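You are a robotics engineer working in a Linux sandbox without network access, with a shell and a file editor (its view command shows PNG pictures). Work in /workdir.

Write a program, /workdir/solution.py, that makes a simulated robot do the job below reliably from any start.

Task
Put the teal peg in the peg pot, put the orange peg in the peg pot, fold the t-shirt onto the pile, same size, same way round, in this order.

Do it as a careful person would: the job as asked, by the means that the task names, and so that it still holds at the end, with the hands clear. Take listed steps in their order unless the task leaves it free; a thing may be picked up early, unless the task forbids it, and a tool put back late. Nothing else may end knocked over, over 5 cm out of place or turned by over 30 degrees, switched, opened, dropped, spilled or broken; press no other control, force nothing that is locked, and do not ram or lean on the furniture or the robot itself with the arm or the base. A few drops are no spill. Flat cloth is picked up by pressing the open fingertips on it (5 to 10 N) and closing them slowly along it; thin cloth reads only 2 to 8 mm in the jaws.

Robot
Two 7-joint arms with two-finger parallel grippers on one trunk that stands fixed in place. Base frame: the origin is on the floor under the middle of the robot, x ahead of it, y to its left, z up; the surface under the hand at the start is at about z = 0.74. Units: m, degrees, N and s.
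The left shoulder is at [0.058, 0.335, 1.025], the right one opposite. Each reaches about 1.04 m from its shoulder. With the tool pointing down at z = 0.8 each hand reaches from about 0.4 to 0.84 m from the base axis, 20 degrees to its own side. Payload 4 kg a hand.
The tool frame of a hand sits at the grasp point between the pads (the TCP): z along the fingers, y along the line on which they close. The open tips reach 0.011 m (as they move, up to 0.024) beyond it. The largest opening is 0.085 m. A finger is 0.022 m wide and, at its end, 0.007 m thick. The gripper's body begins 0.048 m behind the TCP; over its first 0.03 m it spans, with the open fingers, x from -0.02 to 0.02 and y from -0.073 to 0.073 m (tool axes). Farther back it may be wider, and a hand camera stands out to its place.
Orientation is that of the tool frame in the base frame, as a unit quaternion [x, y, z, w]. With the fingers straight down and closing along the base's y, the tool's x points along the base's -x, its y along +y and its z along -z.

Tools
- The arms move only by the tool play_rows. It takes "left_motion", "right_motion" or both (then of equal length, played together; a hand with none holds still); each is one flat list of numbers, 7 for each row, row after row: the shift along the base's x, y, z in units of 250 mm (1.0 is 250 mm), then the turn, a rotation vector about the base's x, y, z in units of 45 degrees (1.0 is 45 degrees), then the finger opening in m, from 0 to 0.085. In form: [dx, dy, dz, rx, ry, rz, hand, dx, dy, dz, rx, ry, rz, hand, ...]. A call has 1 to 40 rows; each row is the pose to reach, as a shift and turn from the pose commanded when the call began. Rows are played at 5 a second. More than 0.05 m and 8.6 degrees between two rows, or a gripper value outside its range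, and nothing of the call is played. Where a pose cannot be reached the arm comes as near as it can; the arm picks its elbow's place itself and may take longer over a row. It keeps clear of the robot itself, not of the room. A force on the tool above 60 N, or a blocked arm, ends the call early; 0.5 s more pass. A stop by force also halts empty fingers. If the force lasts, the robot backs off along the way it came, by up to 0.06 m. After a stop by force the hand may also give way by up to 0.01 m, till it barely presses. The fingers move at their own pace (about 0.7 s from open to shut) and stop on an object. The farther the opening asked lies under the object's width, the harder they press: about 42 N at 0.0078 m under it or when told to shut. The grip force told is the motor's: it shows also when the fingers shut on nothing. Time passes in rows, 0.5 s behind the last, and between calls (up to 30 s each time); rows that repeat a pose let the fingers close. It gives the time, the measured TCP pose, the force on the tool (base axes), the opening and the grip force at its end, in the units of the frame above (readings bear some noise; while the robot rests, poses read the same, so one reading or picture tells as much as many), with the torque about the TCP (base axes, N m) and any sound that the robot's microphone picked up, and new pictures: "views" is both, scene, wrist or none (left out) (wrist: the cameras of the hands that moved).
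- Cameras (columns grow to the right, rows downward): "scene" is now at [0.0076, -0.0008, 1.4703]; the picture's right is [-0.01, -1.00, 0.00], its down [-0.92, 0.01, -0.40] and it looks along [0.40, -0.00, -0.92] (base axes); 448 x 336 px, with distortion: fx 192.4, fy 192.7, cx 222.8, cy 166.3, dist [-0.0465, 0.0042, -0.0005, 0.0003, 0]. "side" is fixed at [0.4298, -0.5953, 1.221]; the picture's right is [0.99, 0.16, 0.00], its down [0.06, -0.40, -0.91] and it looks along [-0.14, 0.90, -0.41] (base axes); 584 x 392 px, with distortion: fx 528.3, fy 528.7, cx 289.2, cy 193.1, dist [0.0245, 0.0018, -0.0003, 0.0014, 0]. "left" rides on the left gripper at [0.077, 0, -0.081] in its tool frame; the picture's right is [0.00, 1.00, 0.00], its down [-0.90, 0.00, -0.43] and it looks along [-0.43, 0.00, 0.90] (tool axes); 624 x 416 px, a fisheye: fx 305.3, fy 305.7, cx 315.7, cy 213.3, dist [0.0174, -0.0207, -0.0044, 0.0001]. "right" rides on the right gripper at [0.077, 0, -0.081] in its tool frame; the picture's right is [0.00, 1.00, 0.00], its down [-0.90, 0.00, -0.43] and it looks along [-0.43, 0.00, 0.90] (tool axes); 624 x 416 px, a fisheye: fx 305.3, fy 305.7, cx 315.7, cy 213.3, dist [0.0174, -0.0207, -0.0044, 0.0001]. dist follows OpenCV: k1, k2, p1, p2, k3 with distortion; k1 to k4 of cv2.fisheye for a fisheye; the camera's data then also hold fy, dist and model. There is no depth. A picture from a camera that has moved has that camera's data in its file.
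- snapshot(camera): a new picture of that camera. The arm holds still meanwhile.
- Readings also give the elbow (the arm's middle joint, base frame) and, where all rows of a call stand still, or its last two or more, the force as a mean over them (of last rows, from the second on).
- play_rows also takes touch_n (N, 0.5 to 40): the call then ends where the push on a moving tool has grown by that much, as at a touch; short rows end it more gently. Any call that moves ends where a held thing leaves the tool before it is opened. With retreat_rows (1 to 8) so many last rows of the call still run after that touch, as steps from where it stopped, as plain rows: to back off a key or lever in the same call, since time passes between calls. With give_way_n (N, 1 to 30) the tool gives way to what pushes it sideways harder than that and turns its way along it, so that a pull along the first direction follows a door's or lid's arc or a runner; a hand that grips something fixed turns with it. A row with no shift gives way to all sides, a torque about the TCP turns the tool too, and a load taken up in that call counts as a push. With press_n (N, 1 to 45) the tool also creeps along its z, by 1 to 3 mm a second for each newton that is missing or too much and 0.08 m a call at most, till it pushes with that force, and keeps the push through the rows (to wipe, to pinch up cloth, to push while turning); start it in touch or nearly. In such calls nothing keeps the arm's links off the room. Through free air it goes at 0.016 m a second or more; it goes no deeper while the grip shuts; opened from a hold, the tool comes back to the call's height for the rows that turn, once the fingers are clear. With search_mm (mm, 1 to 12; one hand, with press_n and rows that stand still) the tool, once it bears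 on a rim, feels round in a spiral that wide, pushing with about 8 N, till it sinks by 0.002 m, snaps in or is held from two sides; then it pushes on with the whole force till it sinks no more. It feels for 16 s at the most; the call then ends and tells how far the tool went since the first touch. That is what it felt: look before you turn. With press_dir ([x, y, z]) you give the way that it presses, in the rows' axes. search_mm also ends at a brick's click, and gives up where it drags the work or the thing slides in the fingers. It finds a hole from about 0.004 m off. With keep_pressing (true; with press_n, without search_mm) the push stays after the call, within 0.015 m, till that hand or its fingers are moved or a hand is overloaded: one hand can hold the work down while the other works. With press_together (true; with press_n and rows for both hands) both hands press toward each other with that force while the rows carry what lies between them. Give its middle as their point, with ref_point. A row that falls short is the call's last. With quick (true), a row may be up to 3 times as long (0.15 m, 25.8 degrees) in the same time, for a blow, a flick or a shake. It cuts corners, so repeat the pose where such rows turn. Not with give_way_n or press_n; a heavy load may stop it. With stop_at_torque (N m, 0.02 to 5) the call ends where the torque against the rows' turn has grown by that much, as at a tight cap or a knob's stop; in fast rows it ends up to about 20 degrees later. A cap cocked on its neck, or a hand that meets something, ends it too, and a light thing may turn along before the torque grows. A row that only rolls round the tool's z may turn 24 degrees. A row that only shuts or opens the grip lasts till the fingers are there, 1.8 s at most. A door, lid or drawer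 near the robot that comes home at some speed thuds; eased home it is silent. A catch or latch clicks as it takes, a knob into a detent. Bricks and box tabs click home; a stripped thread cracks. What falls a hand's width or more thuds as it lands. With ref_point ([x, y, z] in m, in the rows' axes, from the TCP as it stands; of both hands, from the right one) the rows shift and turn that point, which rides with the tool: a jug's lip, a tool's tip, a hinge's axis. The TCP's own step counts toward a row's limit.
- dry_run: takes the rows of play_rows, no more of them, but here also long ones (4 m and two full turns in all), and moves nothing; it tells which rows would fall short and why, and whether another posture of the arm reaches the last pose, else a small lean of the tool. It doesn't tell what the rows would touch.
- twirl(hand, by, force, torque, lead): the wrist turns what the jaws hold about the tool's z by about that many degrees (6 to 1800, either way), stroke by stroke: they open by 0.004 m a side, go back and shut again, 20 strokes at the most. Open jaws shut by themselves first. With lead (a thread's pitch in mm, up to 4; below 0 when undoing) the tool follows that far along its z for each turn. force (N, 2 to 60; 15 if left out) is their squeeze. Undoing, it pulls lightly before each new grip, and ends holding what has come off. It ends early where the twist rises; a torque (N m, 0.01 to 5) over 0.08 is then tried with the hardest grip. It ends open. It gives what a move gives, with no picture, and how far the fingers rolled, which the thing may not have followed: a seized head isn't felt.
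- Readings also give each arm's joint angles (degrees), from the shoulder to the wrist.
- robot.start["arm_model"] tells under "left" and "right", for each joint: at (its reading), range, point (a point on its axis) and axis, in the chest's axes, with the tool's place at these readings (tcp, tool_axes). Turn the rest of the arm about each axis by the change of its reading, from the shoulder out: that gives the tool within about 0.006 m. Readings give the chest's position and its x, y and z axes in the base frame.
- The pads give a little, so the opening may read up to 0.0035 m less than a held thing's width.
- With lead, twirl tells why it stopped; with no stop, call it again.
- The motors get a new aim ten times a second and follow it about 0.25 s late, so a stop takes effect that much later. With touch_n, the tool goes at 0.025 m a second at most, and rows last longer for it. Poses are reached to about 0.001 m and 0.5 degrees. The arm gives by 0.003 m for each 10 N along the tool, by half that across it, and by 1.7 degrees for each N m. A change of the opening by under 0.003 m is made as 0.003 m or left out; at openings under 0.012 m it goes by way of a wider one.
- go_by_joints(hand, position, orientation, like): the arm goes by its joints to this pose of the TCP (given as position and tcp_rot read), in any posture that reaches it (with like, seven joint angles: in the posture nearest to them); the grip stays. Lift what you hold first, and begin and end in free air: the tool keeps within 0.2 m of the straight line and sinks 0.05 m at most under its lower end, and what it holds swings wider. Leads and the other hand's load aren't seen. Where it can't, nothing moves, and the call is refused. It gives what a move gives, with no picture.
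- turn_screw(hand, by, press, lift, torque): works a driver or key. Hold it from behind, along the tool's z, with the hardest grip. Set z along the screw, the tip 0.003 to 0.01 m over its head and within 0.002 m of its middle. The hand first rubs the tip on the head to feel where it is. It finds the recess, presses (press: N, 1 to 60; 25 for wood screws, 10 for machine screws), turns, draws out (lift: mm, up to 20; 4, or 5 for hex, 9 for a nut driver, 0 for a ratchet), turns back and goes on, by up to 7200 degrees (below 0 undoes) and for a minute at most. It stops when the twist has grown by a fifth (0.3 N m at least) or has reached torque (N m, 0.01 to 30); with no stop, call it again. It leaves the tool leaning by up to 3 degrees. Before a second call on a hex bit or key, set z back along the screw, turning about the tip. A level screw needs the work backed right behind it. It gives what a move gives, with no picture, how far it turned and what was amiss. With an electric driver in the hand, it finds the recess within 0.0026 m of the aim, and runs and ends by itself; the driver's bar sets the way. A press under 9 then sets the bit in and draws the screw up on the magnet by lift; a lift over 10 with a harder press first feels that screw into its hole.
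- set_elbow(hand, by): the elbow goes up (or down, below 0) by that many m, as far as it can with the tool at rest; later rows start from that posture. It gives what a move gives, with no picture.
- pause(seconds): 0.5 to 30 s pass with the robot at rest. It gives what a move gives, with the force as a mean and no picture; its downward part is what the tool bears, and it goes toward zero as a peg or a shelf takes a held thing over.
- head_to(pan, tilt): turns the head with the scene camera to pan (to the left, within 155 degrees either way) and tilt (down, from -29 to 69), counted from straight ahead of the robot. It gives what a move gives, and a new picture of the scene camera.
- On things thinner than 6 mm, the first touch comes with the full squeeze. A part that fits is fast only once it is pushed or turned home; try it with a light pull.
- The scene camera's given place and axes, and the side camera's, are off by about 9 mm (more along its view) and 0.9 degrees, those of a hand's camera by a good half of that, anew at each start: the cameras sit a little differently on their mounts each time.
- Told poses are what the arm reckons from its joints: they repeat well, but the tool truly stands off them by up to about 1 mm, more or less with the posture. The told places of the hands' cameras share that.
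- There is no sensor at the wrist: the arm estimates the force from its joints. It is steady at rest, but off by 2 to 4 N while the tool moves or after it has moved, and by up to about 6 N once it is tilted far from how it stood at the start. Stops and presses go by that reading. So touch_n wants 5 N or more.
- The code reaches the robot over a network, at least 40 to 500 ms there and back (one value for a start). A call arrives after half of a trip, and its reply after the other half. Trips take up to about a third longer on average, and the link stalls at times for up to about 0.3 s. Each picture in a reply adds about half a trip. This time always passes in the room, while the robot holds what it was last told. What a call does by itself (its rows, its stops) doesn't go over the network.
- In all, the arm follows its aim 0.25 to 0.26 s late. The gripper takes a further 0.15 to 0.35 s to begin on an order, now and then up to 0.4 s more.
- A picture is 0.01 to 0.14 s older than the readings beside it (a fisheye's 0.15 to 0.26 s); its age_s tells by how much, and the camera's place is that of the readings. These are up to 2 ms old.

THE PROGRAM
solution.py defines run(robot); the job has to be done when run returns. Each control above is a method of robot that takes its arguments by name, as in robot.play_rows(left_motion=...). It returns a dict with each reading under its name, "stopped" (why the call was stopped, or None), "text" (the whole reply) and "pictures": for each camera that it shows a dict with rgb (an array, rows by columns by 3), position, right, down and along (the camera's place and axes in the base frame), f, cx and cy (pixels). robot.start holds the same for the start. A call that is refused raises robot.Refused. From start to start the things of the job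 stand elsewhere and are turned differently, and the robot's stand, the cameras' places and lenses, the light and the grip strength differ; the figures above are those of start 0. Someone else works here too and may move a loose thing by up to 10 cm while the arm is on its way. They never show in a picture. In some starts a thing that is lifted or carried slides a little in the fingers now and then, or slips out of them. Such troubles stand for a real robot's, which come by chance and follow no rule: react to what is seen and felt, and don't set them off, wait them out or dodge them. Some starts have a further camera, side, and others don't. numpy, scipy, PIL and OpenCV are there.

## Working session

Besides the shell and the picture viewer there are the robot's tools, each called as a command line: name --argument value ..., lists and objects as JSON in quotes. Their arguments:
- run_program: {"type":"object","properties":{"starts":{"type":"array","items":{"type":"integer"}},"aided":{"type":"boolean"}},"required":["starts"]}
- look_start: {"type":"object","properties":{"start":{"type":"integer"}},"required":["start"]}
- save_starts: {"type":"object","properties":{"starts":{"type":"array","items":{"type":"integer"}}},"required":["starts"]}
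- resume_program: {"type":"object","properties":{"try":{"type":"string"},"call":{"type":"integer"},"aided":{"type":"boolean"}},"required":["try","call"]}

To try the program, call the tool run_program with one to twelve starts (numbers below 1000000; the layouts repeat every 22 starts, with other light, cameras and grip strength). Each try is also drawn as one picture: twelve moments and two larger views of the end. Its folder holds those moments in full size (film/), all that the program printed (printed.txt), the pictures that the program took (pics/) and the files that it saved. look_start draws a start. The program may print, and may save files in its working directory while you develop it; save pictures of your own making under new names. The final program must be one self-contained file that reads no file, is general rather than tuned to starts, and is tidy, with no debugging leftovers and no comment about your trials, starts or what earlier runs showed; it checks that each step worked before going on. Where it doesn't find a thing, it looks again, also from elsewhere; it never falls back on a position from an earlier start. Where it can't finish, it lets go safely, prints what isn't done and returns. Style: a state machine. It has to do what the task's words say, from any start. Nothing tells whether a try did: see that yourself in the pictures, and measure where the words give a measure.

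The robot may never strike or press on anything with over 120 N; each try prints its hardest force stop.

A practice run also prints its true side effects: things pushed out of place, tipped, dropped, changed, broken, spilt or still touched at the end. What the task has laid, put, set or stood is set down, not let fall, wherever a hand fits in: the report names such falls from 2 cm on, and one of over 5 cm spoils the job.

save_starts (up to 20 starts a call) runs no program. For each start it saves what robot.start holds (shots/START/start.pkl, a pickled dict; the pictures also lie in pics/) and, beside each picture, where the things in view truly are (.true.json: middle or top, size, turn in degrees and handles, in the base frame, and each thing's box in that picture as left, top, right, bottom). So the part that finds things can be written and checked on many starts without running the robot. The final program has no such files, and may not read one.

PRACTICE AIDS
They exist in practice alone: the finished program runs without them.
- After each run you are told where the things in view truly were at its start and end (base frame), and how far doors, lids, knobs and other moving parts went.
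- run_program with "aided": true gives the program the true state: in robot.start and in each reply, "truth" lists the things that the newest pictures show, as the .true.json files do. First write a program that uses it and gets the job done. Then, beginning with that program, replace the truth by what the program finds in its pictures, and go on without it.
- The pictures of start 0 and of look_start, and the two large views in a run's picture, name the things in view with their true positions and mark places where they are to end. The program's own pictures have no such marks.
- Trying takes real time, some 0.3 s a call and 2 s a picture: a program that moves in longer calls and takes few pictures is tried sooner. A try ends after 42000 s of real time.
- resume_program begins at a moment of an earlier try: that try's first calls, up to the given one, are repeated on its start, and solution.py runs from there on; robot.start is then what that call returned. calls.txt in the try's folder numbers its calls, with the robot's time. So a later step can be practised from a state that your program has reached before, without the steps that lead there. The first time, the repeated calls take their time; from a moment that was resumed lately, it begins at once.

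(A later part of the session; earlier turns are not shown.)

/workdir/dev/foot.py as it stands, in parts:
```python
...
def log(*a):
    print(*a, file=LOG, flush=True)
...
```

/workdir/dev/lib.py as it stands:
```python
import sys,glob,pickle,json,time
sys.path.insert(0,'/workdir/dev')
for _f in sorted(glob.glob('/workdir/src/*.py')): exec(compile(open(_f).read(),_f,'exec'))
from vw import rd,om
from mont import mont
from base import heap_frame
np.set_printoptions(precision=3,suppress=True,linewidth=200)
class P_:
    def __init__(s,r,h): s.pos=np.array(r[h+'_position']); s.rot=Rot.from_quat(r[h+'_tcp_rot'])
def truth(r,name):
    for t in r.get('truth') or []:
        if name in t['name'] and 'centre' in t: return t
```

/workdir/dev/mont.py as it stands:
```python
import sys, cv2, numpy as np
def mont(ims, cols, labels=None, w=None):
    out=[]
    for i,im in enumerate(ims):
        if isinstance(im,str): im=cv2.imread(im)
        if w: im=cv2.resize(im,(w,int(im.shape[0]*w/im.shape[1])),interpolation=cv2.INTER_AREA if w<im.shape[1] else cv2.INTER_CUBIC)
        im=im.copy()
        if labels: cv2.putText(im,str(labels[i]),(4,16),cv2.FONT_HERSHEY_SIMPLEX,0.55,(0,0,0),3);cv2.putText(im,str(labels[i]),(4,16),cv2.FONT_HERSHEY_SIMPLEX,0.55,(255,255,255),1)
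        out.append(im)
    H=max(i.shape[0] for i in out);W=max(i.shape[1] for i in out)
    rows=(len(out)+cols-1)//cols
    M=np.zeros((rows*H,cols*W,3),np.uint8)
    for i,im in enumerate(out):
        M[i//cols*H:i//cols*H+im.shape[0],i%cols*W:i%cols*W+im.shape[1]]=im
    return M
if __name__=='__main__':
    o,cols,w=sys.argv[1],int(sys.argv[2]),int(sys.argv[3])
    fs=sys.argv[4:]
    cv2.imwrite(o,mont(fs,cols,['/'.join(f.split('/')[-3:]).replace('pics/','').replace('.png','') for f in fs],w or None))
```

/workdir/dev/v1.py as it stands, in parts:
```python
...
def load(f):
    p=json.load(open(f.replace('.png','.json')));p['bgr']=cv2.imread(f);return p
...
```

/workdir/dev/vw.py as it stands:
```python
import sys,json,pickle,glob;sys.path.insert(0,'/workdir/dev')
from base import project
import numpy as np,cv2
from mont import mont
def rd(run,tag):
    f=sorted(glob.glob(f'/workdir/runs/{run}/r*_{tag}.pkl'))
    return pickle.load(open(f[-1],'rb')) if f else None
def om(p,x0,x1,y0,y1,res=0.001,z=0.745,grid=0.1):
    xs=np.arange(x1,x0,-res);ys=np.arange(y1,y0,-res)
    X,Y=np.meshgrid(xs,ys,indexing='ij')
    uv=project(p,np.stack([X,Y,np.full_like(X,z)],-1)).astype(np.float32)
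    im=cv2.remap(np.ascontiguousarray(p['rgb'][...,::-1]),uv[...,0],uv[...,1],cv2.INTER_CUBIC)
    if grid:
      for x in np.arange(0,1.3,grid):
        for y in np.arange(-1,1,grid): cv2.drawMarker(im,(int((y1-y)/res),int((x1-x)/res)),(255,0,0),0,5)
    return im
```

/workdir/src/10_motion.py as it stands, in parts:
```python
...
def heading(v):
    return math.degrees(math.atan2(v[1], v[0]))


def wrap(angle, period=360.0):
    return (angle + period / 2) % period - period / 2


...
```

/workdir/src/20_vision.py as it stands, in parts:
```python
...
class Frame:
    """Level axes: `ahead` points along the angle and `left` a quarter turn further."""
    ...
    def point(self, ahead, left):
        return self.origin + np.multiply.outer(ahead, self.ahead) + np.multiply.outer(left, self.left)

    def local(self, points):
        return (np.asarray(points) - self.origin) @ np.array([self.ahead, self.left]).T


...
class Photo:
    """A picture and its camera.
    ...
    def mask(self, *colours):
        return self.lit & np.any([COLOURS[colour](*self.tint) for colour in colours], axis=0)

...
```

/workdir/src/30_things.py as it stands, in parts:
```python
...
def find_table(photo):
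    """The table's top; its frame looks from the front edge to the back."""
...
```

View /workdir/tmp/a1.png

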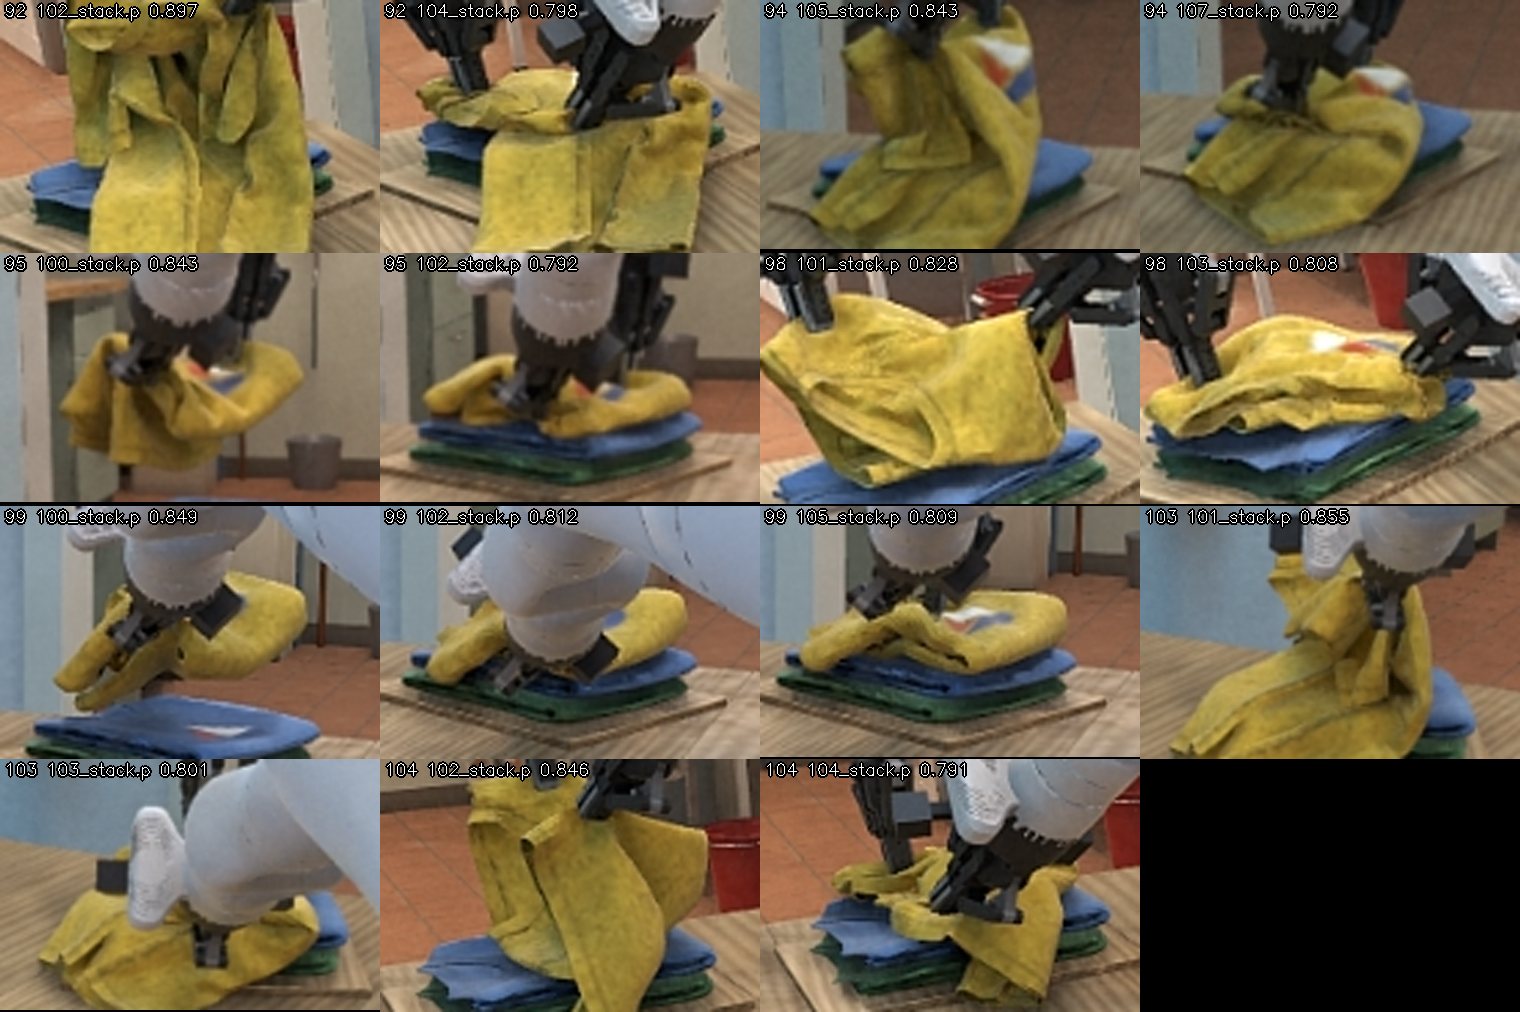

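View /workdir/tmp/a2.png

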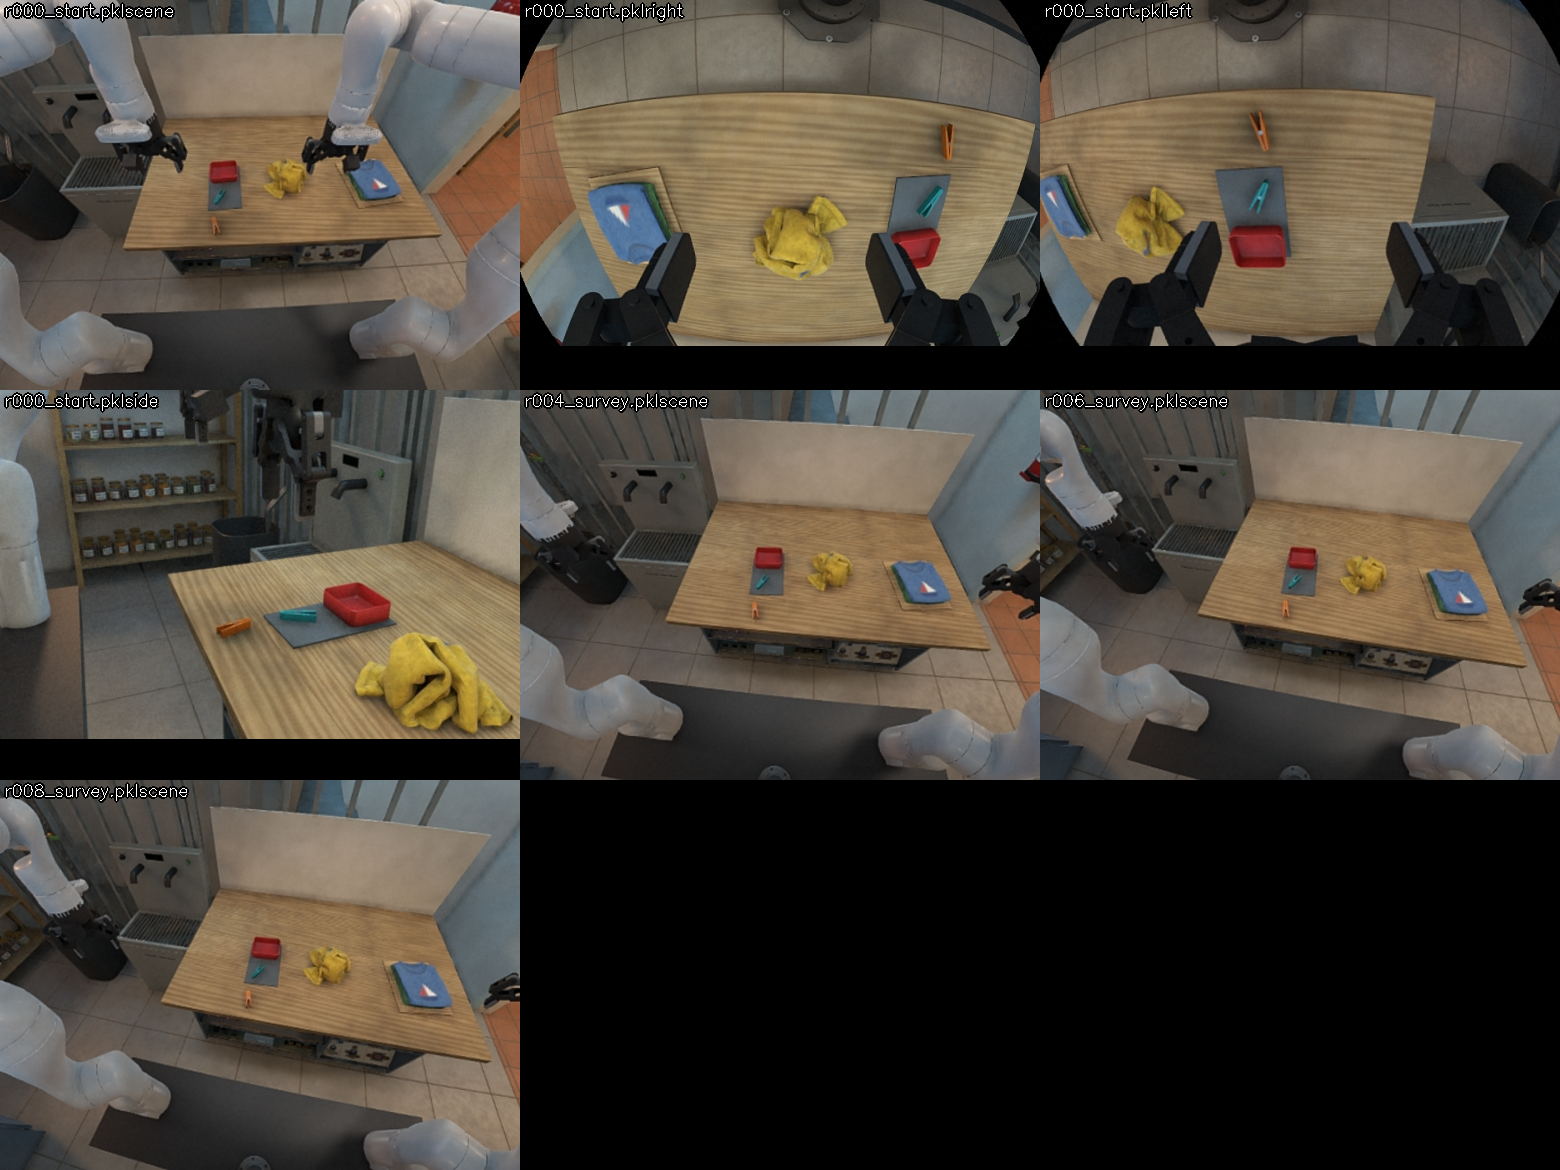

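```bash
cd /workdir && python - <<'E'
import sys; sys.path.insert(0,'/workdir/dev')
from lib import *
fs=sorted(glob.glob('/workdir/runs/012_start97/r*.pkl'))
ims=[];lab=[]
for f in fs[:2]:
    r=pickle.load(open(f,'rb')); ph=Photo(r['pictures']['scene'])
    t=find_table(ph); print(t)
    im=np.ascontiguousarray(ph.data['rgb'][...,::-1]).copy(); ims.append(im.copy()); lab.append('')
    im[ph.mask('wood')]=(0,255,0); ims.append(im); lab.append('')
    print(ph.tint[:,150,300],ph.tint[:,200,250],ph.tint[:,300,200],ph.tint[:,60,250], np.log(ph.rgb[200,250]+4)-np.log(ph.rgb[200,250,1]+4))
cv2.imwrite('/workdir/tmp/a.png',mont(ims,2,lab,520))
E
ls shots | wc -l; ls shots | tr '\n' ' '
```

```text
Box(frame=Frame(origin=array([2.867, 0.317]), angle=3.33455454967887), length=np.float64(3.403453744329912), width=np.float64(2.4718254359042895))
[-0.295 -0.11 ] [ 0.12 -0.22] [-0.109  0.146] [-0.002  0.001] [ 0.239  0.    -0.367]
Box(frame=Frame(origin=array([2.675, 0.506]), angle=57.799584277091306), length=np.float64(3.651269435357043), width=np.float64(2.6205500733235194))
[ 0.102 -0.2  ] [ 0.105 -0.192] [-0.117  0.144] [-0.008  0.004] [ 0.224  0.    -0.338]
40
0 1 10 11 12 13 14 15 16 17 18 19 2 20 21 22 23 24 25 26 27 28 29 3 30 31 32 33 34 35 36 37 38 39 4 5 6 7 8 9 
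```

View /workdir/tmp/a.png

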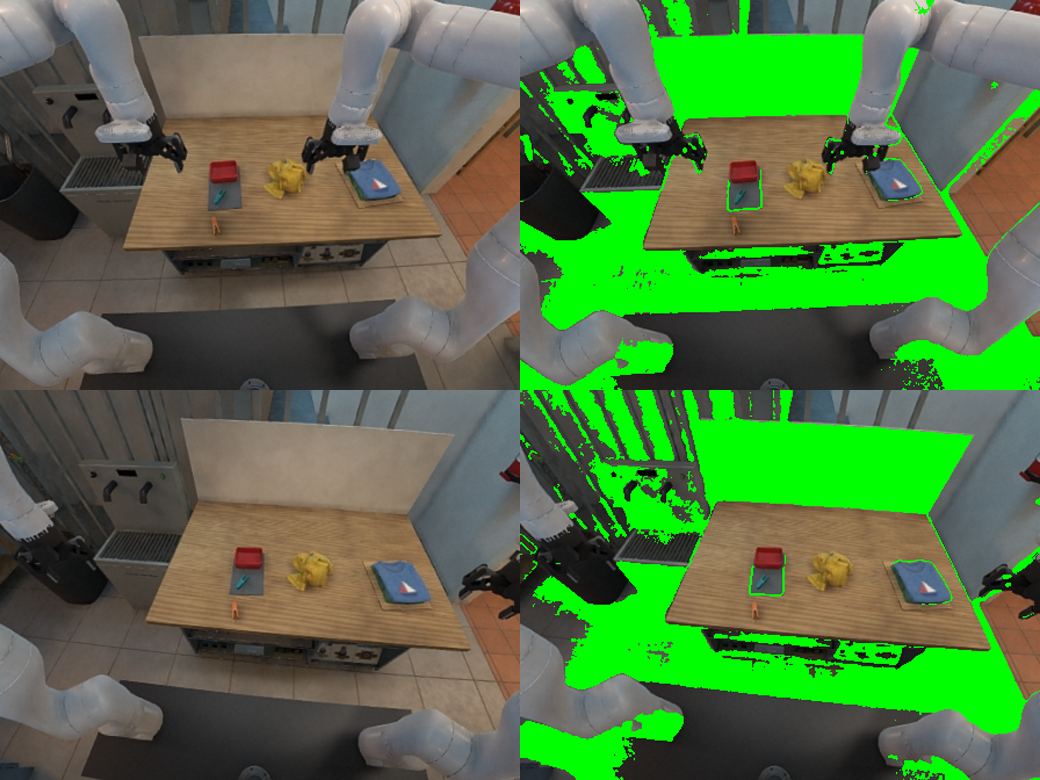

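```bash
cd /workdir && python - <<'E'
import sys; sys.path.insert(0,'/workdir/dev')
from lib import *
t=json.load(open(glob.glob('/workdir/shots/0/pics/*scene.true.json')[0])); print(json.dumps(t)[:2500])
E
cat dev/fake2.py dev/fin.py; python dev/fin.py 012 "[92,93,94,95,96,98,99,100,101,103,104]" fold_across,inspect; grep -h "spread {" runs/012_start*/log.txt | awk 'NR%6==0' | head -20
```

```text
{"time_s": 0.0, "things": [{"name": "teal peg", "centre": [0.343, 0.136, 0.748], "size": [0.076, 0.022, 0.017], "yaw": -1.0, "tilt": 0, "foot_top_z": [0.74, 0.757], "box": [186, 146, 192, 164]}, {"name": "peg pot", "top": [0.522, 0.25, 0.75], "size": [0.11, 0.09], "yaw": -118.0}, {"name": "orange peg", "centre": [0.369, 0.228, 0.752], "size": [0.076, 0.022, 0.017], "yaw": -71.0, "tilt": 6, "foot_top_z": [0.74, 0.764], "box": [157, 145, 177, 154]}, {"name": "yellow t-shirt", "centre": [0.351, -0.04, 0.775], "corners": [[0.262, -0.049, 0.742], [0.388, -0.15, 0.751], [0.461, -0.008, 0.741], [0.331, 0.073, 0.742]], "top_z": 0.858, "own_corners": [[0.305, -0.037, 0.743], [0.344, -0.051, 0.741], [0.383, -0.119, 0.741], [0.351, 0.065, 0.741]], "lies_open": 0.21, "neck": [0.406, -0.036, 0.746], "box": [203, 130, 257, 174]}, {"name": "peg pot", "centre": [0.522, 0.25, 0.766], "size": [0.12, 0.1, 0.04], "yaw": -118.0, "tilt": 0, "foot_top_z": [0.746, 0.786], "box": [147, 103, 182, 132]}, {"name": "peg mat", "centre": [0.465, 0.281, 0.743], "size": [0.14, 0.24, 0.006], "yaw": -118.0, "tilt": 0, "foot_top_z": [0.74, 0.746], "box": [128, 115, 185, 160]}]}
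# offline stand-in: kinematics + flat rendering + scripted cloth
import sys,pickle,json,os,copy,io,contextlib,traceback
sys.path.insert(0,'/workdir/dev')
import numpy as np,cv2
from scipy.spatial.transform import Rotation as Rot
from kin import Kin
from base import heap_frame
H=('left','right')
def u(a): return np.array([np.cos(np.radians(a)),np.sin(np.radians(a))])
def place(o,a,P): P=np.asarray(P,float); return np.asarray(o)[:2]+P[:,:1]*u(a)+P[:,1:]*u(a+90)
def rect(o,a,l,w): return place(o,a,[(l/2,w/2),(-l/2,w/2),(-l/2,-w/2),(l/2,-w/2)])
def sym(h): return h+[(a,-l) for a,l in h[::-1]]
HEAP=[(0.008,0.117),(-0.04,0.115),(-0.09,0.095),(-0.09,0.07),(-0.11,0.02),(-0.09,-0.04),(-0.05,-0.08),(0,-0.105),(0.033,-0.111),(0.1,-0.04),(0.11,0.02),(0.09,0.05),(0.015,0.06)]
LAY1=sym([(-0.2,0.155),(0,0.155),(-0.005,0.215),(0.02,0.21),(0.075,0.135),(0.11,0.045)])
FLAT=sym([(0,0.045),(0.012,0.06),(0.042,0.135),(0.13,0.222),(0.195,0.17),(0.185,0.155),(0.435,0.155)])
def segd(a,b,c,d):
    t=np.linspace(0,1,9)[:,None];P=a+(b-a)*t;v=d-c;s=np.clip((P-c)@v/max(v@v,1e-12),0,1)[:,None]
    return np.linalg.norm(P-c-s*v,axis=1).min()
PILES=pickle.load(open('/workdir/tmp/world.pkl','rb'))
class Fake:
    class Refused(Exception): pass
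    def __init__(s,n):
        s.start=pickle.load(open(f'/workdir/shots/{n}/start.pkl','rb')); s.W=copy.deepcopy(PILES[n%22])
        s.K={h:Kin(s.start,h) for h in H}; s.q={h:s.K[h].q0.copy() for h in H}
        s.cmd={h:(np.array(s.start[h+'_position']),Rot.from_quat(s.start[h+'_tcp_rot'])) for h in H}
        s.g={h:0.085 for h in H}; s.held={h:None for h in H}; s.t=0; s.stage=0; s.awake=0; s.calls=0; s.npics=0
        s.cloth=place(*s.W['heap'],HEAP); s.cz=0.744; s.rays={}; s.tag=''; s.stat={}; s.info={}; s.head=s.start['head pan, tilt']
    def worst(s,k,v):
        d=s.stat.setdefault(s.tag,{}); 
        if v<d.get(k,9e9): d[k]=v; s.info[s.tag,k]=f"(c{s.calls} "+' '.join(f'{np.round(s.cmd[h][0],2)}' if k!='lim' else f'{np.degrees(s.q[h]).round().astype(int)}' for h in H)+')'
    def caps(s,h):
        p,R,_,P=s.K[h].fk(s.q[h]); z=R[:,2]; w=s.g[h]/2+0.025
        return [(P[1],P[3],.046),(P[3],P[5],.046),(P[5],p-.12*z,.046),(p-.12*z,p-.07*z,.038),(p-.05*z+R[:,1]*(w-.01),p-.05*z-R[:,1]*(w-.01),.02),(p-.04*z,p+.012*z,.012),(p+R@[.077,0,-.09],p+R@[.04,0,-.1],.02)]
    def check(s):
        C={h:s.caps(h) for h in H}
        s.worst('arms',min(segd(a,b,c,d)-r-r2 for a,b,r in C['left'] for c,d,r2 in C['right']))
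        for h in H:
            s.worst('lim',np.degrees(np.minimum(s.q[h]-s.K[h].lim[:,0],s.K[h].lim[:,1]-s.q[h])[[0,1,2,4,5,6]].min()))
            s.worst('-j3',-abs(np.degrees(s.q[h][2])))
            for i,(a,b,r) in enumerate(C[h][2:]):
                P=np.linspace(a,b,5)
                if i!=3: s.worst('table',P[:,2].min()-r-0.74)
                for k,(l,w,top) in (('pot',(.12,.1,.786)),('pile',(.26,.21,.791))):
                    if i==3 and (k=='pot' and 'peg' in s.tag or k=='pile' and s.tag=='stack'): continue
                    o,an=s.W[k]; L=np.abs((P[:,:2]-o)@np.array([u(an),u(an+90)]).T)-[l/2,w/2]
                    s.worst(k,np.linalg.norm(np.maximum(np.c_[L,P[:,2]-top],0),axis=1).min()-r)
    def tips(s,h): return s.cmd[h][0]+s.cmd[h][1].apply([0,0,.024])
    def reply(s,cams,text=''):
        r={'stopped':None,'text':text,'time_s':round(s.t,1),'pictures':{}}; s.calls+=1
        for h in H:
            r[h+'_position']=s.cmd[h][0].tolist(); r[h+'_tcp_rot']=s.cmd[h][1].as_quat().tolist(); r[h+'_wrist_force']=[0,0,0];r[h+'_grasp_force']=0
            r[h+'_gripper_width']=s.g[h] if s.g[h]>0 or not s.held[h] else (0.003 if s.held[h][0]=='cloth' else 0.0187); r[h+'_joint angles']=np.degrees(s.q[h]).round(1).tolist()
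        if os.environ.get('V'): sys.stderr.write(f"{s.tag[:14]:14s} "+' | '.join(f"{np.round(s.cmd[h][0],2)} {np.degrees(s.q[h]).round().astype(int)}" for h in H)+'\n')
        for c in cams: r['pictures'][c]=s.render(c); s.npics+=1
        return r
    def render(s,c):
        p=dict(s.start['pictures'][c])
        if c=='scene':
            A=Rot.from_euler('ZY',[s.head[0],s.head[1]],degrees=True).as_matrix(); p['right'],p['down'],p['along']=-A[:,1],-A[:,2],A[:,0]
        else:
            pos,R=s.cmd[c]; p['position']=pos+R.apply([.077,0,-.081]); p['right'],p['down'],p['along']=R.apply([[0,1,0],[-.9028,0,-.4301],[-.4301,0,.9028]])
        hh,ww=p['rgb'].shape[:2]
        if c not in s.rays:
            Km=np.array([[p['f'],0,p['cx']],[0,p['fy'],p['cy']],[0,0,1.]]);px=np.dstack(np.meshgrid(np.arange(ww),np.arange(hh))).reshape(-1,1,2).astype(float)
            f=(cv2.fisheye.undistortPoints if p['model']=='fisheye' else cv2.undistortPoints)(px,Km,np.array(p['dist'],float))[:,0]; s.rays[c]=np.c_[np.clip(f,-10,10),np.ones(len(f))].astype(np.float32)
        d=s.rays[c]@np.array([p['right'],p['down'],p['along']],np.float32); d=d[:,:2]/np.minimum(d[:,2:],-0.05)
        im=np.full((hh,ww,3),115,np.uint8)
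        def paint(poly,z,col):
            lo=poly.min(0)-.01;res=max(0.0007,np.ptp(poly,axis=0).max()/700);M=np.zeros(tuple((np.ptp(poly,axis=0)[::-1]/res+.02/res).astype(int)+2),np.uint8);cv2.fillPoly(M,[np.round((poly-lo)/res).astype(np.int32)],1)
            g=((np.array(p['position'][:2])-lo+d*(z-p['position'][2]))/res).astype(np.float32).reshape(hh,ww,2)
            im[cv2.remap(M,g[...,0],g[...,1],cv2.INTER_NEAREST)>0]=col
        W=s.W
        paint(rect(*W['table'],.8,1.2),.74,(184,160,123)); paint(rect(*W['mat'],.14,.24),.746,(110,125,140))
        paint(rect(*W['pile'],.218,.178),.782,(70,110,190)); paint(rect(W['pile'][0]-.07*u(W['pile'][1]),0,.03,.03),.791,(200,50,60))
        paint(rect(*W['pot'],.12,.1),.786,(170,25,35))
        for k,col in (('teal',(30,150,160)),('orange',(235,120,50))):
            if not any(v and v[0]==k for v in s.held.values()): paint(rect(*W[k],.076,.02),.753,col)
        paint(s.cloth,s.cz,(215,190,55)); p['rgb']=im; return p
    def released(s,T):
        s.stage+=1
        if len(T)==2: m=(T['left']+T['right'])[:2]/2; d=T['left']-T['right']; a=np.degrees(np.arctan2(d[1],d[0]))-90
        t=s.tag
        if t=='spread_by_cuffs': s.cloth=place(m,a,LAY1); return
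        if t in('turn_over','smooth_out'): s.o=m-u(a)*(0.41 if t=='turn_over' else 0.065); s.a=a; s.loc=np.array(FLAT)
        if t=='fold_first_side': s.loc[:,1]=np.minimum(s.loc[:,1],.095)
        if t=='fold_second_side': s.loc[:,1]=np.maximum(s.loc[:,1],-.095)
        if t=='fold_across':
            if (m-s.o)@u(s.a)>.229: s.loc[:,0]=np.where(s.loc[:,0]>.229,.229,.458-s.loc[:,0])
            else: s.loc[:,0]=np.minimum(s.loc[:,0],.229)
        if t=='stack': s.cloth=rect(*s.W['pile'],.229,.19); s.cz=.797
        else: s.cloth=place(s.o,s.a,s.loc)
    def play_rows(s,views=None,**k):
        M={h:np.array(k[h+'_motion']).reshape(-1,7) for h in H if h+'_motion' in k}; n=len(list(M.values())[0]); assert 1<=n<=40 and all(len(m)==n for m in M.values())
        O=dict(s.cmd); text=''; stop=None
        for i in range(n):
            rel={}
            for h,m in M.items():
                p=O[h][0]+m[i,:3]*.25; R=Rot.from_rotvec(m[i,3:6]*45,degrees=True)*O[h][1]
                d=np.linalg.norm(p-s.cmd[h][0]);a=np.degrees((R*s.cmd[h][1].inv()).magnitude()); assert d<=.05 and a<=8.6,(d,a)
                s.q[h],e,er=s.K[h].step(s.q[h],p,R.as_matrix()); s.cmd[h]=(p,R)
                s.worst('-err',-e)
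                if m[i,6]==0 and s.g[h]>0:
                    t=s.tips(h)
                    for c in ('teal','orange'):
                        if np.linalg.norm(t[:2]-s.W[c][0])<.03: s.held[h]=(c,R.inv().apply(np.r_[s.W[c][0],.753]-p),R.inv().apply(np.r_[u(s.W[c][1]),0]))
                    if not s.held[h] and t[2]<.8 and cv2.pointPolygonTest(s.cloth.astype(np.float32),tuple(t[:2]),True)>-.013: s.held[h]=('cloth',)
                    s.t+=.7
                if m[i,6]>0 and s.held[h]:
                    if s.held[h][0]=='cloth': rel[h]=s.tips(h)
                    else: v=R.apply(s.held[h][2]); s.W[s.held[h][0]]=((p+R.apply(s.held[h][1]))[:2],np.degrees(np.arctan2(v[1],v[0])))
                    s.held[h]=None
                s.g[h]=m[i,6]
            if rel: s.released(rel); s.awake+=1.5
            s.check(); s.t+=.2
            if any(v and v[0]=='cloth' for v in s.held.values()): s.awake+=.2
        s.t+=.75
        if any(v and v[0]=='cloth' for v in s.held.values()): s.awake+=1.1
        return s.reply({'wrist':list(M),'both':list(M)+['scene'],'scene':['scene'],None:[]}[views],text)
    def go_by_joints(s,hand,position,orientation,like):
        R=Rot.from_quat(orientation); s.q[hand]=s.K[hand].step(np.radians(like),np.array(position),R.as_matrix(),iters=30)[0]; s.cmd[hand]=(np.array(position),R); s.t+=4; s.worst('unwind',1)
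        return s.reply([])
    def head_to(s,pan,tilt): s.head=(pan,tilt); s.t+=1.5; return s.reply(['scene'])
    def pause(s,seconds): s.t+=seconds; return s.reply([])
def one(n,patch):
    G={'__name__':'sol'}; import glob,types
    m=types.ModuleType('sol'); sys.modules['sol']=m; G=m.__dict__
    for f in sorted(glob.glob('/workdir/src/*.py')): exec(compile(open(f).read(),f,'exec'),G)
    G['mount_offset']=lambda *a:(np.zeros(3),0.5)
    G['log']=lambda *a:print(*a) if 'SHORT' in a[0] else None; G['TAG']=['']
    if patch: G['P'].update(patch)
    R=Fake(n); J=G['Job']
    for name in [k for k,v in vars(J).items() if callable(v) and v.__code__.co_argcount==1 and k not in('run','__init__')]:
        def w(f,name=name):
            def g(self): R.tag=name; return f(self)
            g.__name__=name; return g
        setattr(J,name,w(getattr(J,name)))
    o=io.StringIO()
    with contextlib.redirect_stdout(o):
        try: G['run'](R)
        except Exception: print(traceback.format_exc()[-700:])
    LIM={'arms':.04,'lim':12,'-j3':-80,'table':.004,'pot':.006,'pile':.006,'-err':-.003,'unwind':2}
    bad=[f"{t}:{k}={v:.3g}{R.info[t,k] if k!='unwind' else ''}" for t,d in R.stat.items() for k,v in d.items() if v<LIM[k] and k!='unwind' and not(t=='survey' and k in('unwind','-j3'))]
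    return f"{n} stage {R.stage} t {R.t:.0f} awake {R.awake:.0f} calls {R.calls} pics {R.npics} {' '.join(bad)} | {o.getvalue().strip()[-600:] if 'on pile' not in o.getvalue() else 'ok '+o.getvalue().split('on pile')[0].strip().replace('array','')}"
if __name__=='__main__':
    from multiprocessing import Pool
    patch=eval(sys.argv[2]) if len(sys.argv)>2 else {}
    with Pool(2) as p:
        for l in p.starmap(one,[(n,patch) for n in eval(sys.argv[1])]): print(l)
# true measures after each stage: fin.py BATCH [starts] tags
import sys; sys.path.insert(0,'/workdir/dev')
from lib import *
for n in eval(sys.argv[2]):
    out=[]
    for tag in sys.argv[3].split(','):
        fs=[f for f in sorted(glob.glob(f'/workdir/runs/{sys.argv[1]}_start{n}/r*_{tag}*.pkl'))]
        for f in fs[::-1]:
            r=pickle.load(open(f,'rb')); s=truth(r,'yellow')
            if s and 'right' in r['pictures']:
                C=np.array(s['corners'])[:,:2]; e=np.linalg.norm(C-np.roll(C,1,0),axis=1)
                out.append(f"{tag}: top {s['top_z']:.3f} open {s['lies_open']} edges {np.round(e,3).tolist()}"); break
    print(n,' | '.join(out))
92 fold_across: top 0.780 open 0.25 edges [0.166, 0.188, 0.165, 0.198] | inspect: top 0.846 open 0.34 edges [0.198, 0.257, 0.285, 0.165]
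93 fold_across: top 0.780 open 0.29 edges [0.193, 0.188, 0.214, 0.182] | inspect: top 0.845 open 0.27 edges [0.179, 0.185, 0.123, 0.212]
94 fold_across: top 0.800 open 0.23 edges [0.195, 0.173, 0.193, 0.146] | inspect: top 0.840 open 0.29 edges [0.278, 0.112, 0.203, 0.145]
95 fold_across: top 0.778 open 0.26 edges [0.175, 0.201, 0.171, 0.203] | inspect: top 0.848 open 0.22 edges [0.168, 0.173, 0.187, 0.157]
96 fold_across: top 0.783 open 0.28 edges [0.197, 0.187, 0.208, 0.19] | inspect: top 0.841 open 0.34 edges [0.118, 0.298, 0.138, 0.233]
98 fold_across: top 0.795 open 0.25 edges [0.196, 0.176, 0.195, 0.16] | inspect: top 0.845 open 0.25 edges [0.165, 0.172, 0.192, 0.133]
99 fold_across: top 0.790 open 0.24 edges [0.192, 0.169, 0.19, 0.162] | inspect: top 0.839 open 0.24 edges [0.17, 0.195, 0.174, 0.164]
100 fold_across: top 0.785 open 0.25 edges [0.182, 0.189, 0.161, 0.2] | inspect: top 0.847 open 0.24 edges [0.143, 0.193, 0.088, 0.232]
101 fold_across: top 0.792 open 0.24 edges [0.195, 0.164, 0.202, 0.16] | inspect: top 0.846 open 0.24 edges [0.173, 0.177, 0.208, 0.147]
103 fold_across: top 0.775 open 0.26 edges [0.179, 0.204, 0.177, 0.201] | inspect: top 0.848 open 0.32 edges [0.173, 0.236, 0.217, 0.159]
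104 fold_across: top 0.798 open 0.25 edges [0.175, 0.185, 0.162, 0.196] | inspect: top 0.870 open 0.22 edges [0.181, 0.179, 0.19, 0.112]
    spread {'origin': [0.6815, -0.1084], 'angle': -1.9} len 0.223 area 0.0372
    spread {'origin': [0.5775, -0.1098], 'angle': -2.6} len 0.22 area 0.0345
    spread {'origin': [0.5701, -0.1822], 'angle': -0.2} len 0.224 area 0.0375
    spread {'origin': [0.5624, -0.148], 'angle': -5.9} len 0.222 area 0.0355
    spread {'origin': [0.5365, -0.0609], 'angle': -4.2} len 0.219 area 0.0372
    spread {'origin': [0.5319, -0.0135], 'angle': 0.5} len 0.223 area 0.0409
    spread {'origin': [0.5377, -0.0644], 'angle': 14.3} len 0.219 area 0.0326
    spread {'origin': [0.5613, -0.1435], 'angle': -1.4} len 0.228 area 0.0364
    spread {'origin': [0.5583, -0.0786], 'angle': 2.8} len 0.233 area 0.041
    spread {'origin': [0.6504, -0.0984], 'angle': -0.9} len 0.218 area 0.0356
    spread {'origin': [0.5473, -0.1744], 'angle': -1.5} len 0.216 area 0.0337
```

```bash
cd /workdir && python - <<'E'
import sys; sys.path.insert(0,'/workdir/dev')
from lib import *
W=pickle.load(open('tmp/world.pkl','rb'))
L=np.array([0.058,0.335]);R=np.array([0.058,-0.335])
for n in range(22):
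    w=W[n]; f=Frame(np.array(w['pile'][0][:2]),w['pile'][1]); T=Frame(np.array(w['table'][0][:2]),w['table'][1])
    d=lambda a,l,S=L:round(float(np.linalg.norm(f.point(a,l)-S)),2)
    print(n,'pile',np.round(f.origin,2),round(f.angle),'tab',round(T.angle),'loc',np.round(T.local(f.origin)+[.4,0],2),'| L: nearleft',d(-.11,.09),'left.06',d(-.055,.09),'leftmid',d(0,.09),'left.17',d(.055,.09),'farleft',d(.11,.09),'nearmid',d(-.11,0),'bear',round(wrap(heading(f.origin-L)-f.angle)),'| R far',d(.11,0,R),'near',d(-.11,0,R),'bear',round(wrap(heading(f.origin-R)-f.angle)))
r=pickle.load(open('runs/012_start96/r107_inspect.pkl','rb'))
for t in r['truth']: print(t)
E
```

```text
0 pile [ 0.4  -0.47] 21 tab 0 loc [ 0.2  -0.43] | L: nearleft 0.79 left.06 0.79 leftmid 0.79 left.17 0.79 farleft 0.8 nearmid 0.88 bear -88 | R far 0.45 near 0.3 bear -43
1 pile [ 0.54 -0.47] 0 tab 0 loc [ 0.33 -0.4 ] | L: nearleft 0.81 left.06 0.83 leftmid 0.86 left.17 0.9 farleft 0.93 nearmid 0.89 bear -59 | R far 0.61 near 0.4 bear -15
2 pile [ 0.5  -0.54] -21 tab 0 loc [ 0.23 -0.42] | L: nearleft 0.84 left.06 0.88 leftmid 0.92 left.17 0.97 farleft 1.01 nearmid 0.91 bear -43 | R far 0.6 near 0.38 bear -5
3 pile [ 0.37 -0.62] 2 tab 0 loc [ 0.17 -0.37] | L: nearleft 0.89 left.06 0.9 leftmid 0.92 left.17 0.93 farleft 0.96 nearmid 0.98 bear -73 | R far 0.5 near 0.35 bear -44
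4 pile [ 0.49 -0.56] 21 tab 0 loc [ 0.25 -0.4 ] | L: nearleft 0.9 left.06 0.9 leftmid 0.9 left.17 0.91 farleft 0.92 nearmid 0.99 bear -85 | R far 0.57 near 0.42 bear -48
5 pile [ 0.53 -0.42] 16 tab 0 loc [ 0.3  -0.38] | L: nearleft 0.77 left.06 0.78 leftmid 0.8 left.17 0.82 farleft 0.84 nearmid 0.86 bear -74 | R far 0.58 near 0.38 bear -26
6 pile [ 0.48 -0.47] -21 tab 0 loc [ 0.32 -0.4 ] | L: nearleft 0.77 left.06 0.81 leftmid 0.86 left.17 0.9 farleft 0.95 nearmid 0.83 bear -41 | R far 0.56 near 0.34 bear 3
7 pile [ 0.54 -0.56] -26 tab 0 loc [ 0.28 -0.42] | L: nearleft 0.87 left.06 0.92 leftmid 0.96 left.17 1.01 farleft 1.06 nearmid 0.92 bear -36 | R far 0.64 near 0.42 bear 1
8 pile [ 0.56 -0.5 ] -12 tab 0 loc [ 0.33 -0.43] | L: nearleft 0.83 left.06 0.87 leftmid 0.91 left.17 0.95 farleft 0.99 nearmid 0.9 bear -48 | R far 0.63 near 0.42 bear -7
9 pile [ 0.65 -0.56] 10 tab 0 loc [ 0.29 -0.39] | L: nearleft 0.95 left.06 0.97 leftmid 0.99 left.17 1.01 farleft 1.04 nearmid 1.03 bear -67 | R far 0.73 near 0.54 bear -31
10 pile [ 0.56 -0.53] 28 tab 0 loc [ 0.21 -0.38] | L: nearleft 0.92 left.06 0.91 leftmid 0.91 left.17 0.92 farleft 0.92 nearmid 1.01 bear -88 | R far 0.62 near 0.47 bear -50
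11 pile [ 0.5  -0.69] -23 tab 0 loc [ 0.3  -0.42] | L: nearleft 0.98 left.06 1.02 leftmid 1.06 left.17 1.1 farleft 1.15 nearmid 1.04 bear -44 | R far 0.68 near 0.46 bear -16
12 pile [ 0.82 -0.54] 8 tab 0 loc [ 0.4  -0.46] | L: nearleft 1.03 left.06 1.06 leftmid 1.09 left.17 1.12 farleft 1.15 nearmid 1.11 bear -57 | R far 0.89 near 0.69 bear -24
13 pile [ 0.55 -0.47] 11 tab 0 loc [ 0.23 -0.39] | L: nearleft 0.82 left.06 0.84 leftmid 0.86 left.17 0.88 farleft 0.91 nearmid 0.91 bear -69 | R far 0.61 near 0.41 bear -26
14 pile [0.95 0.14] 66 tab 46 loc [ 0.28 -0.32] | L: nearleft 0.81 left.06 0.81 leftmid 0.82 left.17 0.84 farleft 0.85 nearmid 0.9 bear -79 | R far 1.09 near 0.92 bear -38
15 pile [ 0.63 -0.59] 29 tab 0 loc [ 0.31 -0.42] | L: nearleft 1.0 left.06 1.0 leftmid 1.0 left.17 1.0 farleft 1.01 nearmid 1.09 bear -87 | R far 0.7 near 0.57 bear -53
16 pile [ 0.6  -0.52] 2 tab 0 loc [ 0.29 -0.42] | L: nearleft 0.88 left.06 0.91 leftmid 0.93 left.17 0.97 farleft 1.0 nearmid 0.96 bear -60 | R far 0.67 near 0.47 bear -21
17 pile [ 0.65 -0.55] 18 tab 0 loc [ 0.29 -0.41] | L: nearleft 0.95 left.06 0.96 leftmid 0.97 left.17 0.99 farleft 1.01 nearmid 1.04 bear -75 | R far 0.72 near 0.55 bear -38
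18 pile [ 0.41 -0.56] -11 tab 0 loc [ 0.25 -0.42] | L: nearleft 0.83 left.06 0.85 leftmid 0.88 left.17 0.92 farleft 0.95 nearmid 0.91 bear -58 | R far 0.52 near 0.31 bear -22
19 pile [ 0.55 -0.5 ] -15 tab 0 loc [ 0.34 -0.39] | L: nearleft 0.83 left.06 0.87 leftmid 0.91 left.17 0.95 farleft 1.0 nearmid 0.9 bear -45 | R far 0.63 near 0.41 bear -4
20 pile [ 0.69 -0.53] -15 tab 0 loc [ 0.33 -0.38] | L: nearleft 0.93 left.06 0.98 leftmid 1.02 left.17 1.07 farleft 1.11 nearmid 0.99 bear -39 | R far 0.77 near 0.55 bear -2
21 pile [ 0.58 -0.14] 30 tab 0 loc [ 0.21 -0.43] | L: nearleft 0.59 left.06 0.6 leftmid 0.62 left.17 0.64 farleft 0.67 nearmid 0.68 bear -72 | R far 0.66 near 0.45 bear -10
{'name': 'teal peg', 'centre': [0.549, 0.254, 0.758], 'size': [0.076, 0.022, 0.017], 'yaw': 10.0, 'tilt': 0, 'foot_top_z': [0.75, 0.767]}
{'name': 'peg pot', 'top': [0.55, 0.236, 0.75], 'size': [0.11, 0.09], 'yaw': -80.0}
{'name': 'orange peg', 'centre': [0.553, 0.213, 0.758], 'size': [0.076, 0.022, 0.017], 'yaw': -172.0, 'tilt': 0, 'foot_top_z': [0.75, 0.767]}
{'name': 'yellow t-shirt', 'centre': [0.553, -0.471, 0.796], 'corners': [[0.453, -0.377, 0.778], [0.622, -0.623, 0.799], [0.674, -0.495, 0.792], [0.544, -0.302, 0.743]], 'top_z': 0.841, 'own_corners': [[0.594, -0.371, 0.757], [0.615, -0.383, 0.751], [0.552, -0.571, 0.791], [0.557, -0.484, 0.8]], 'lies_open': 0.34, 'neck': [0.657, -0.536, 0.792]}
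{'name': 'folded blue t-shirt', 'centre': [0.552, -0.519, 0.78], 'size': [0.189, 0.229, 0.021], 'yaw': -104.0, 'tilt': 0, 'foot_top_z': [0.77, 0.791]}
{'name': 'folded green t-shirt', 'centre': [0.561, -0.519, 0.759], 'size': [0.189, 0.229, 0.021], 'yaw': -107.0, 'tilt': 0, 'foot_top_z': [0.747, 0.771]}
{'name': 'clothes board', 'centre': [0.558, -0.516, 0.744], 'size': [0.21, 0.26, 0.009], 'yaw': -106.0, 'tilt': 0, 'foot_top_z': [0.74, 0.749]}
```

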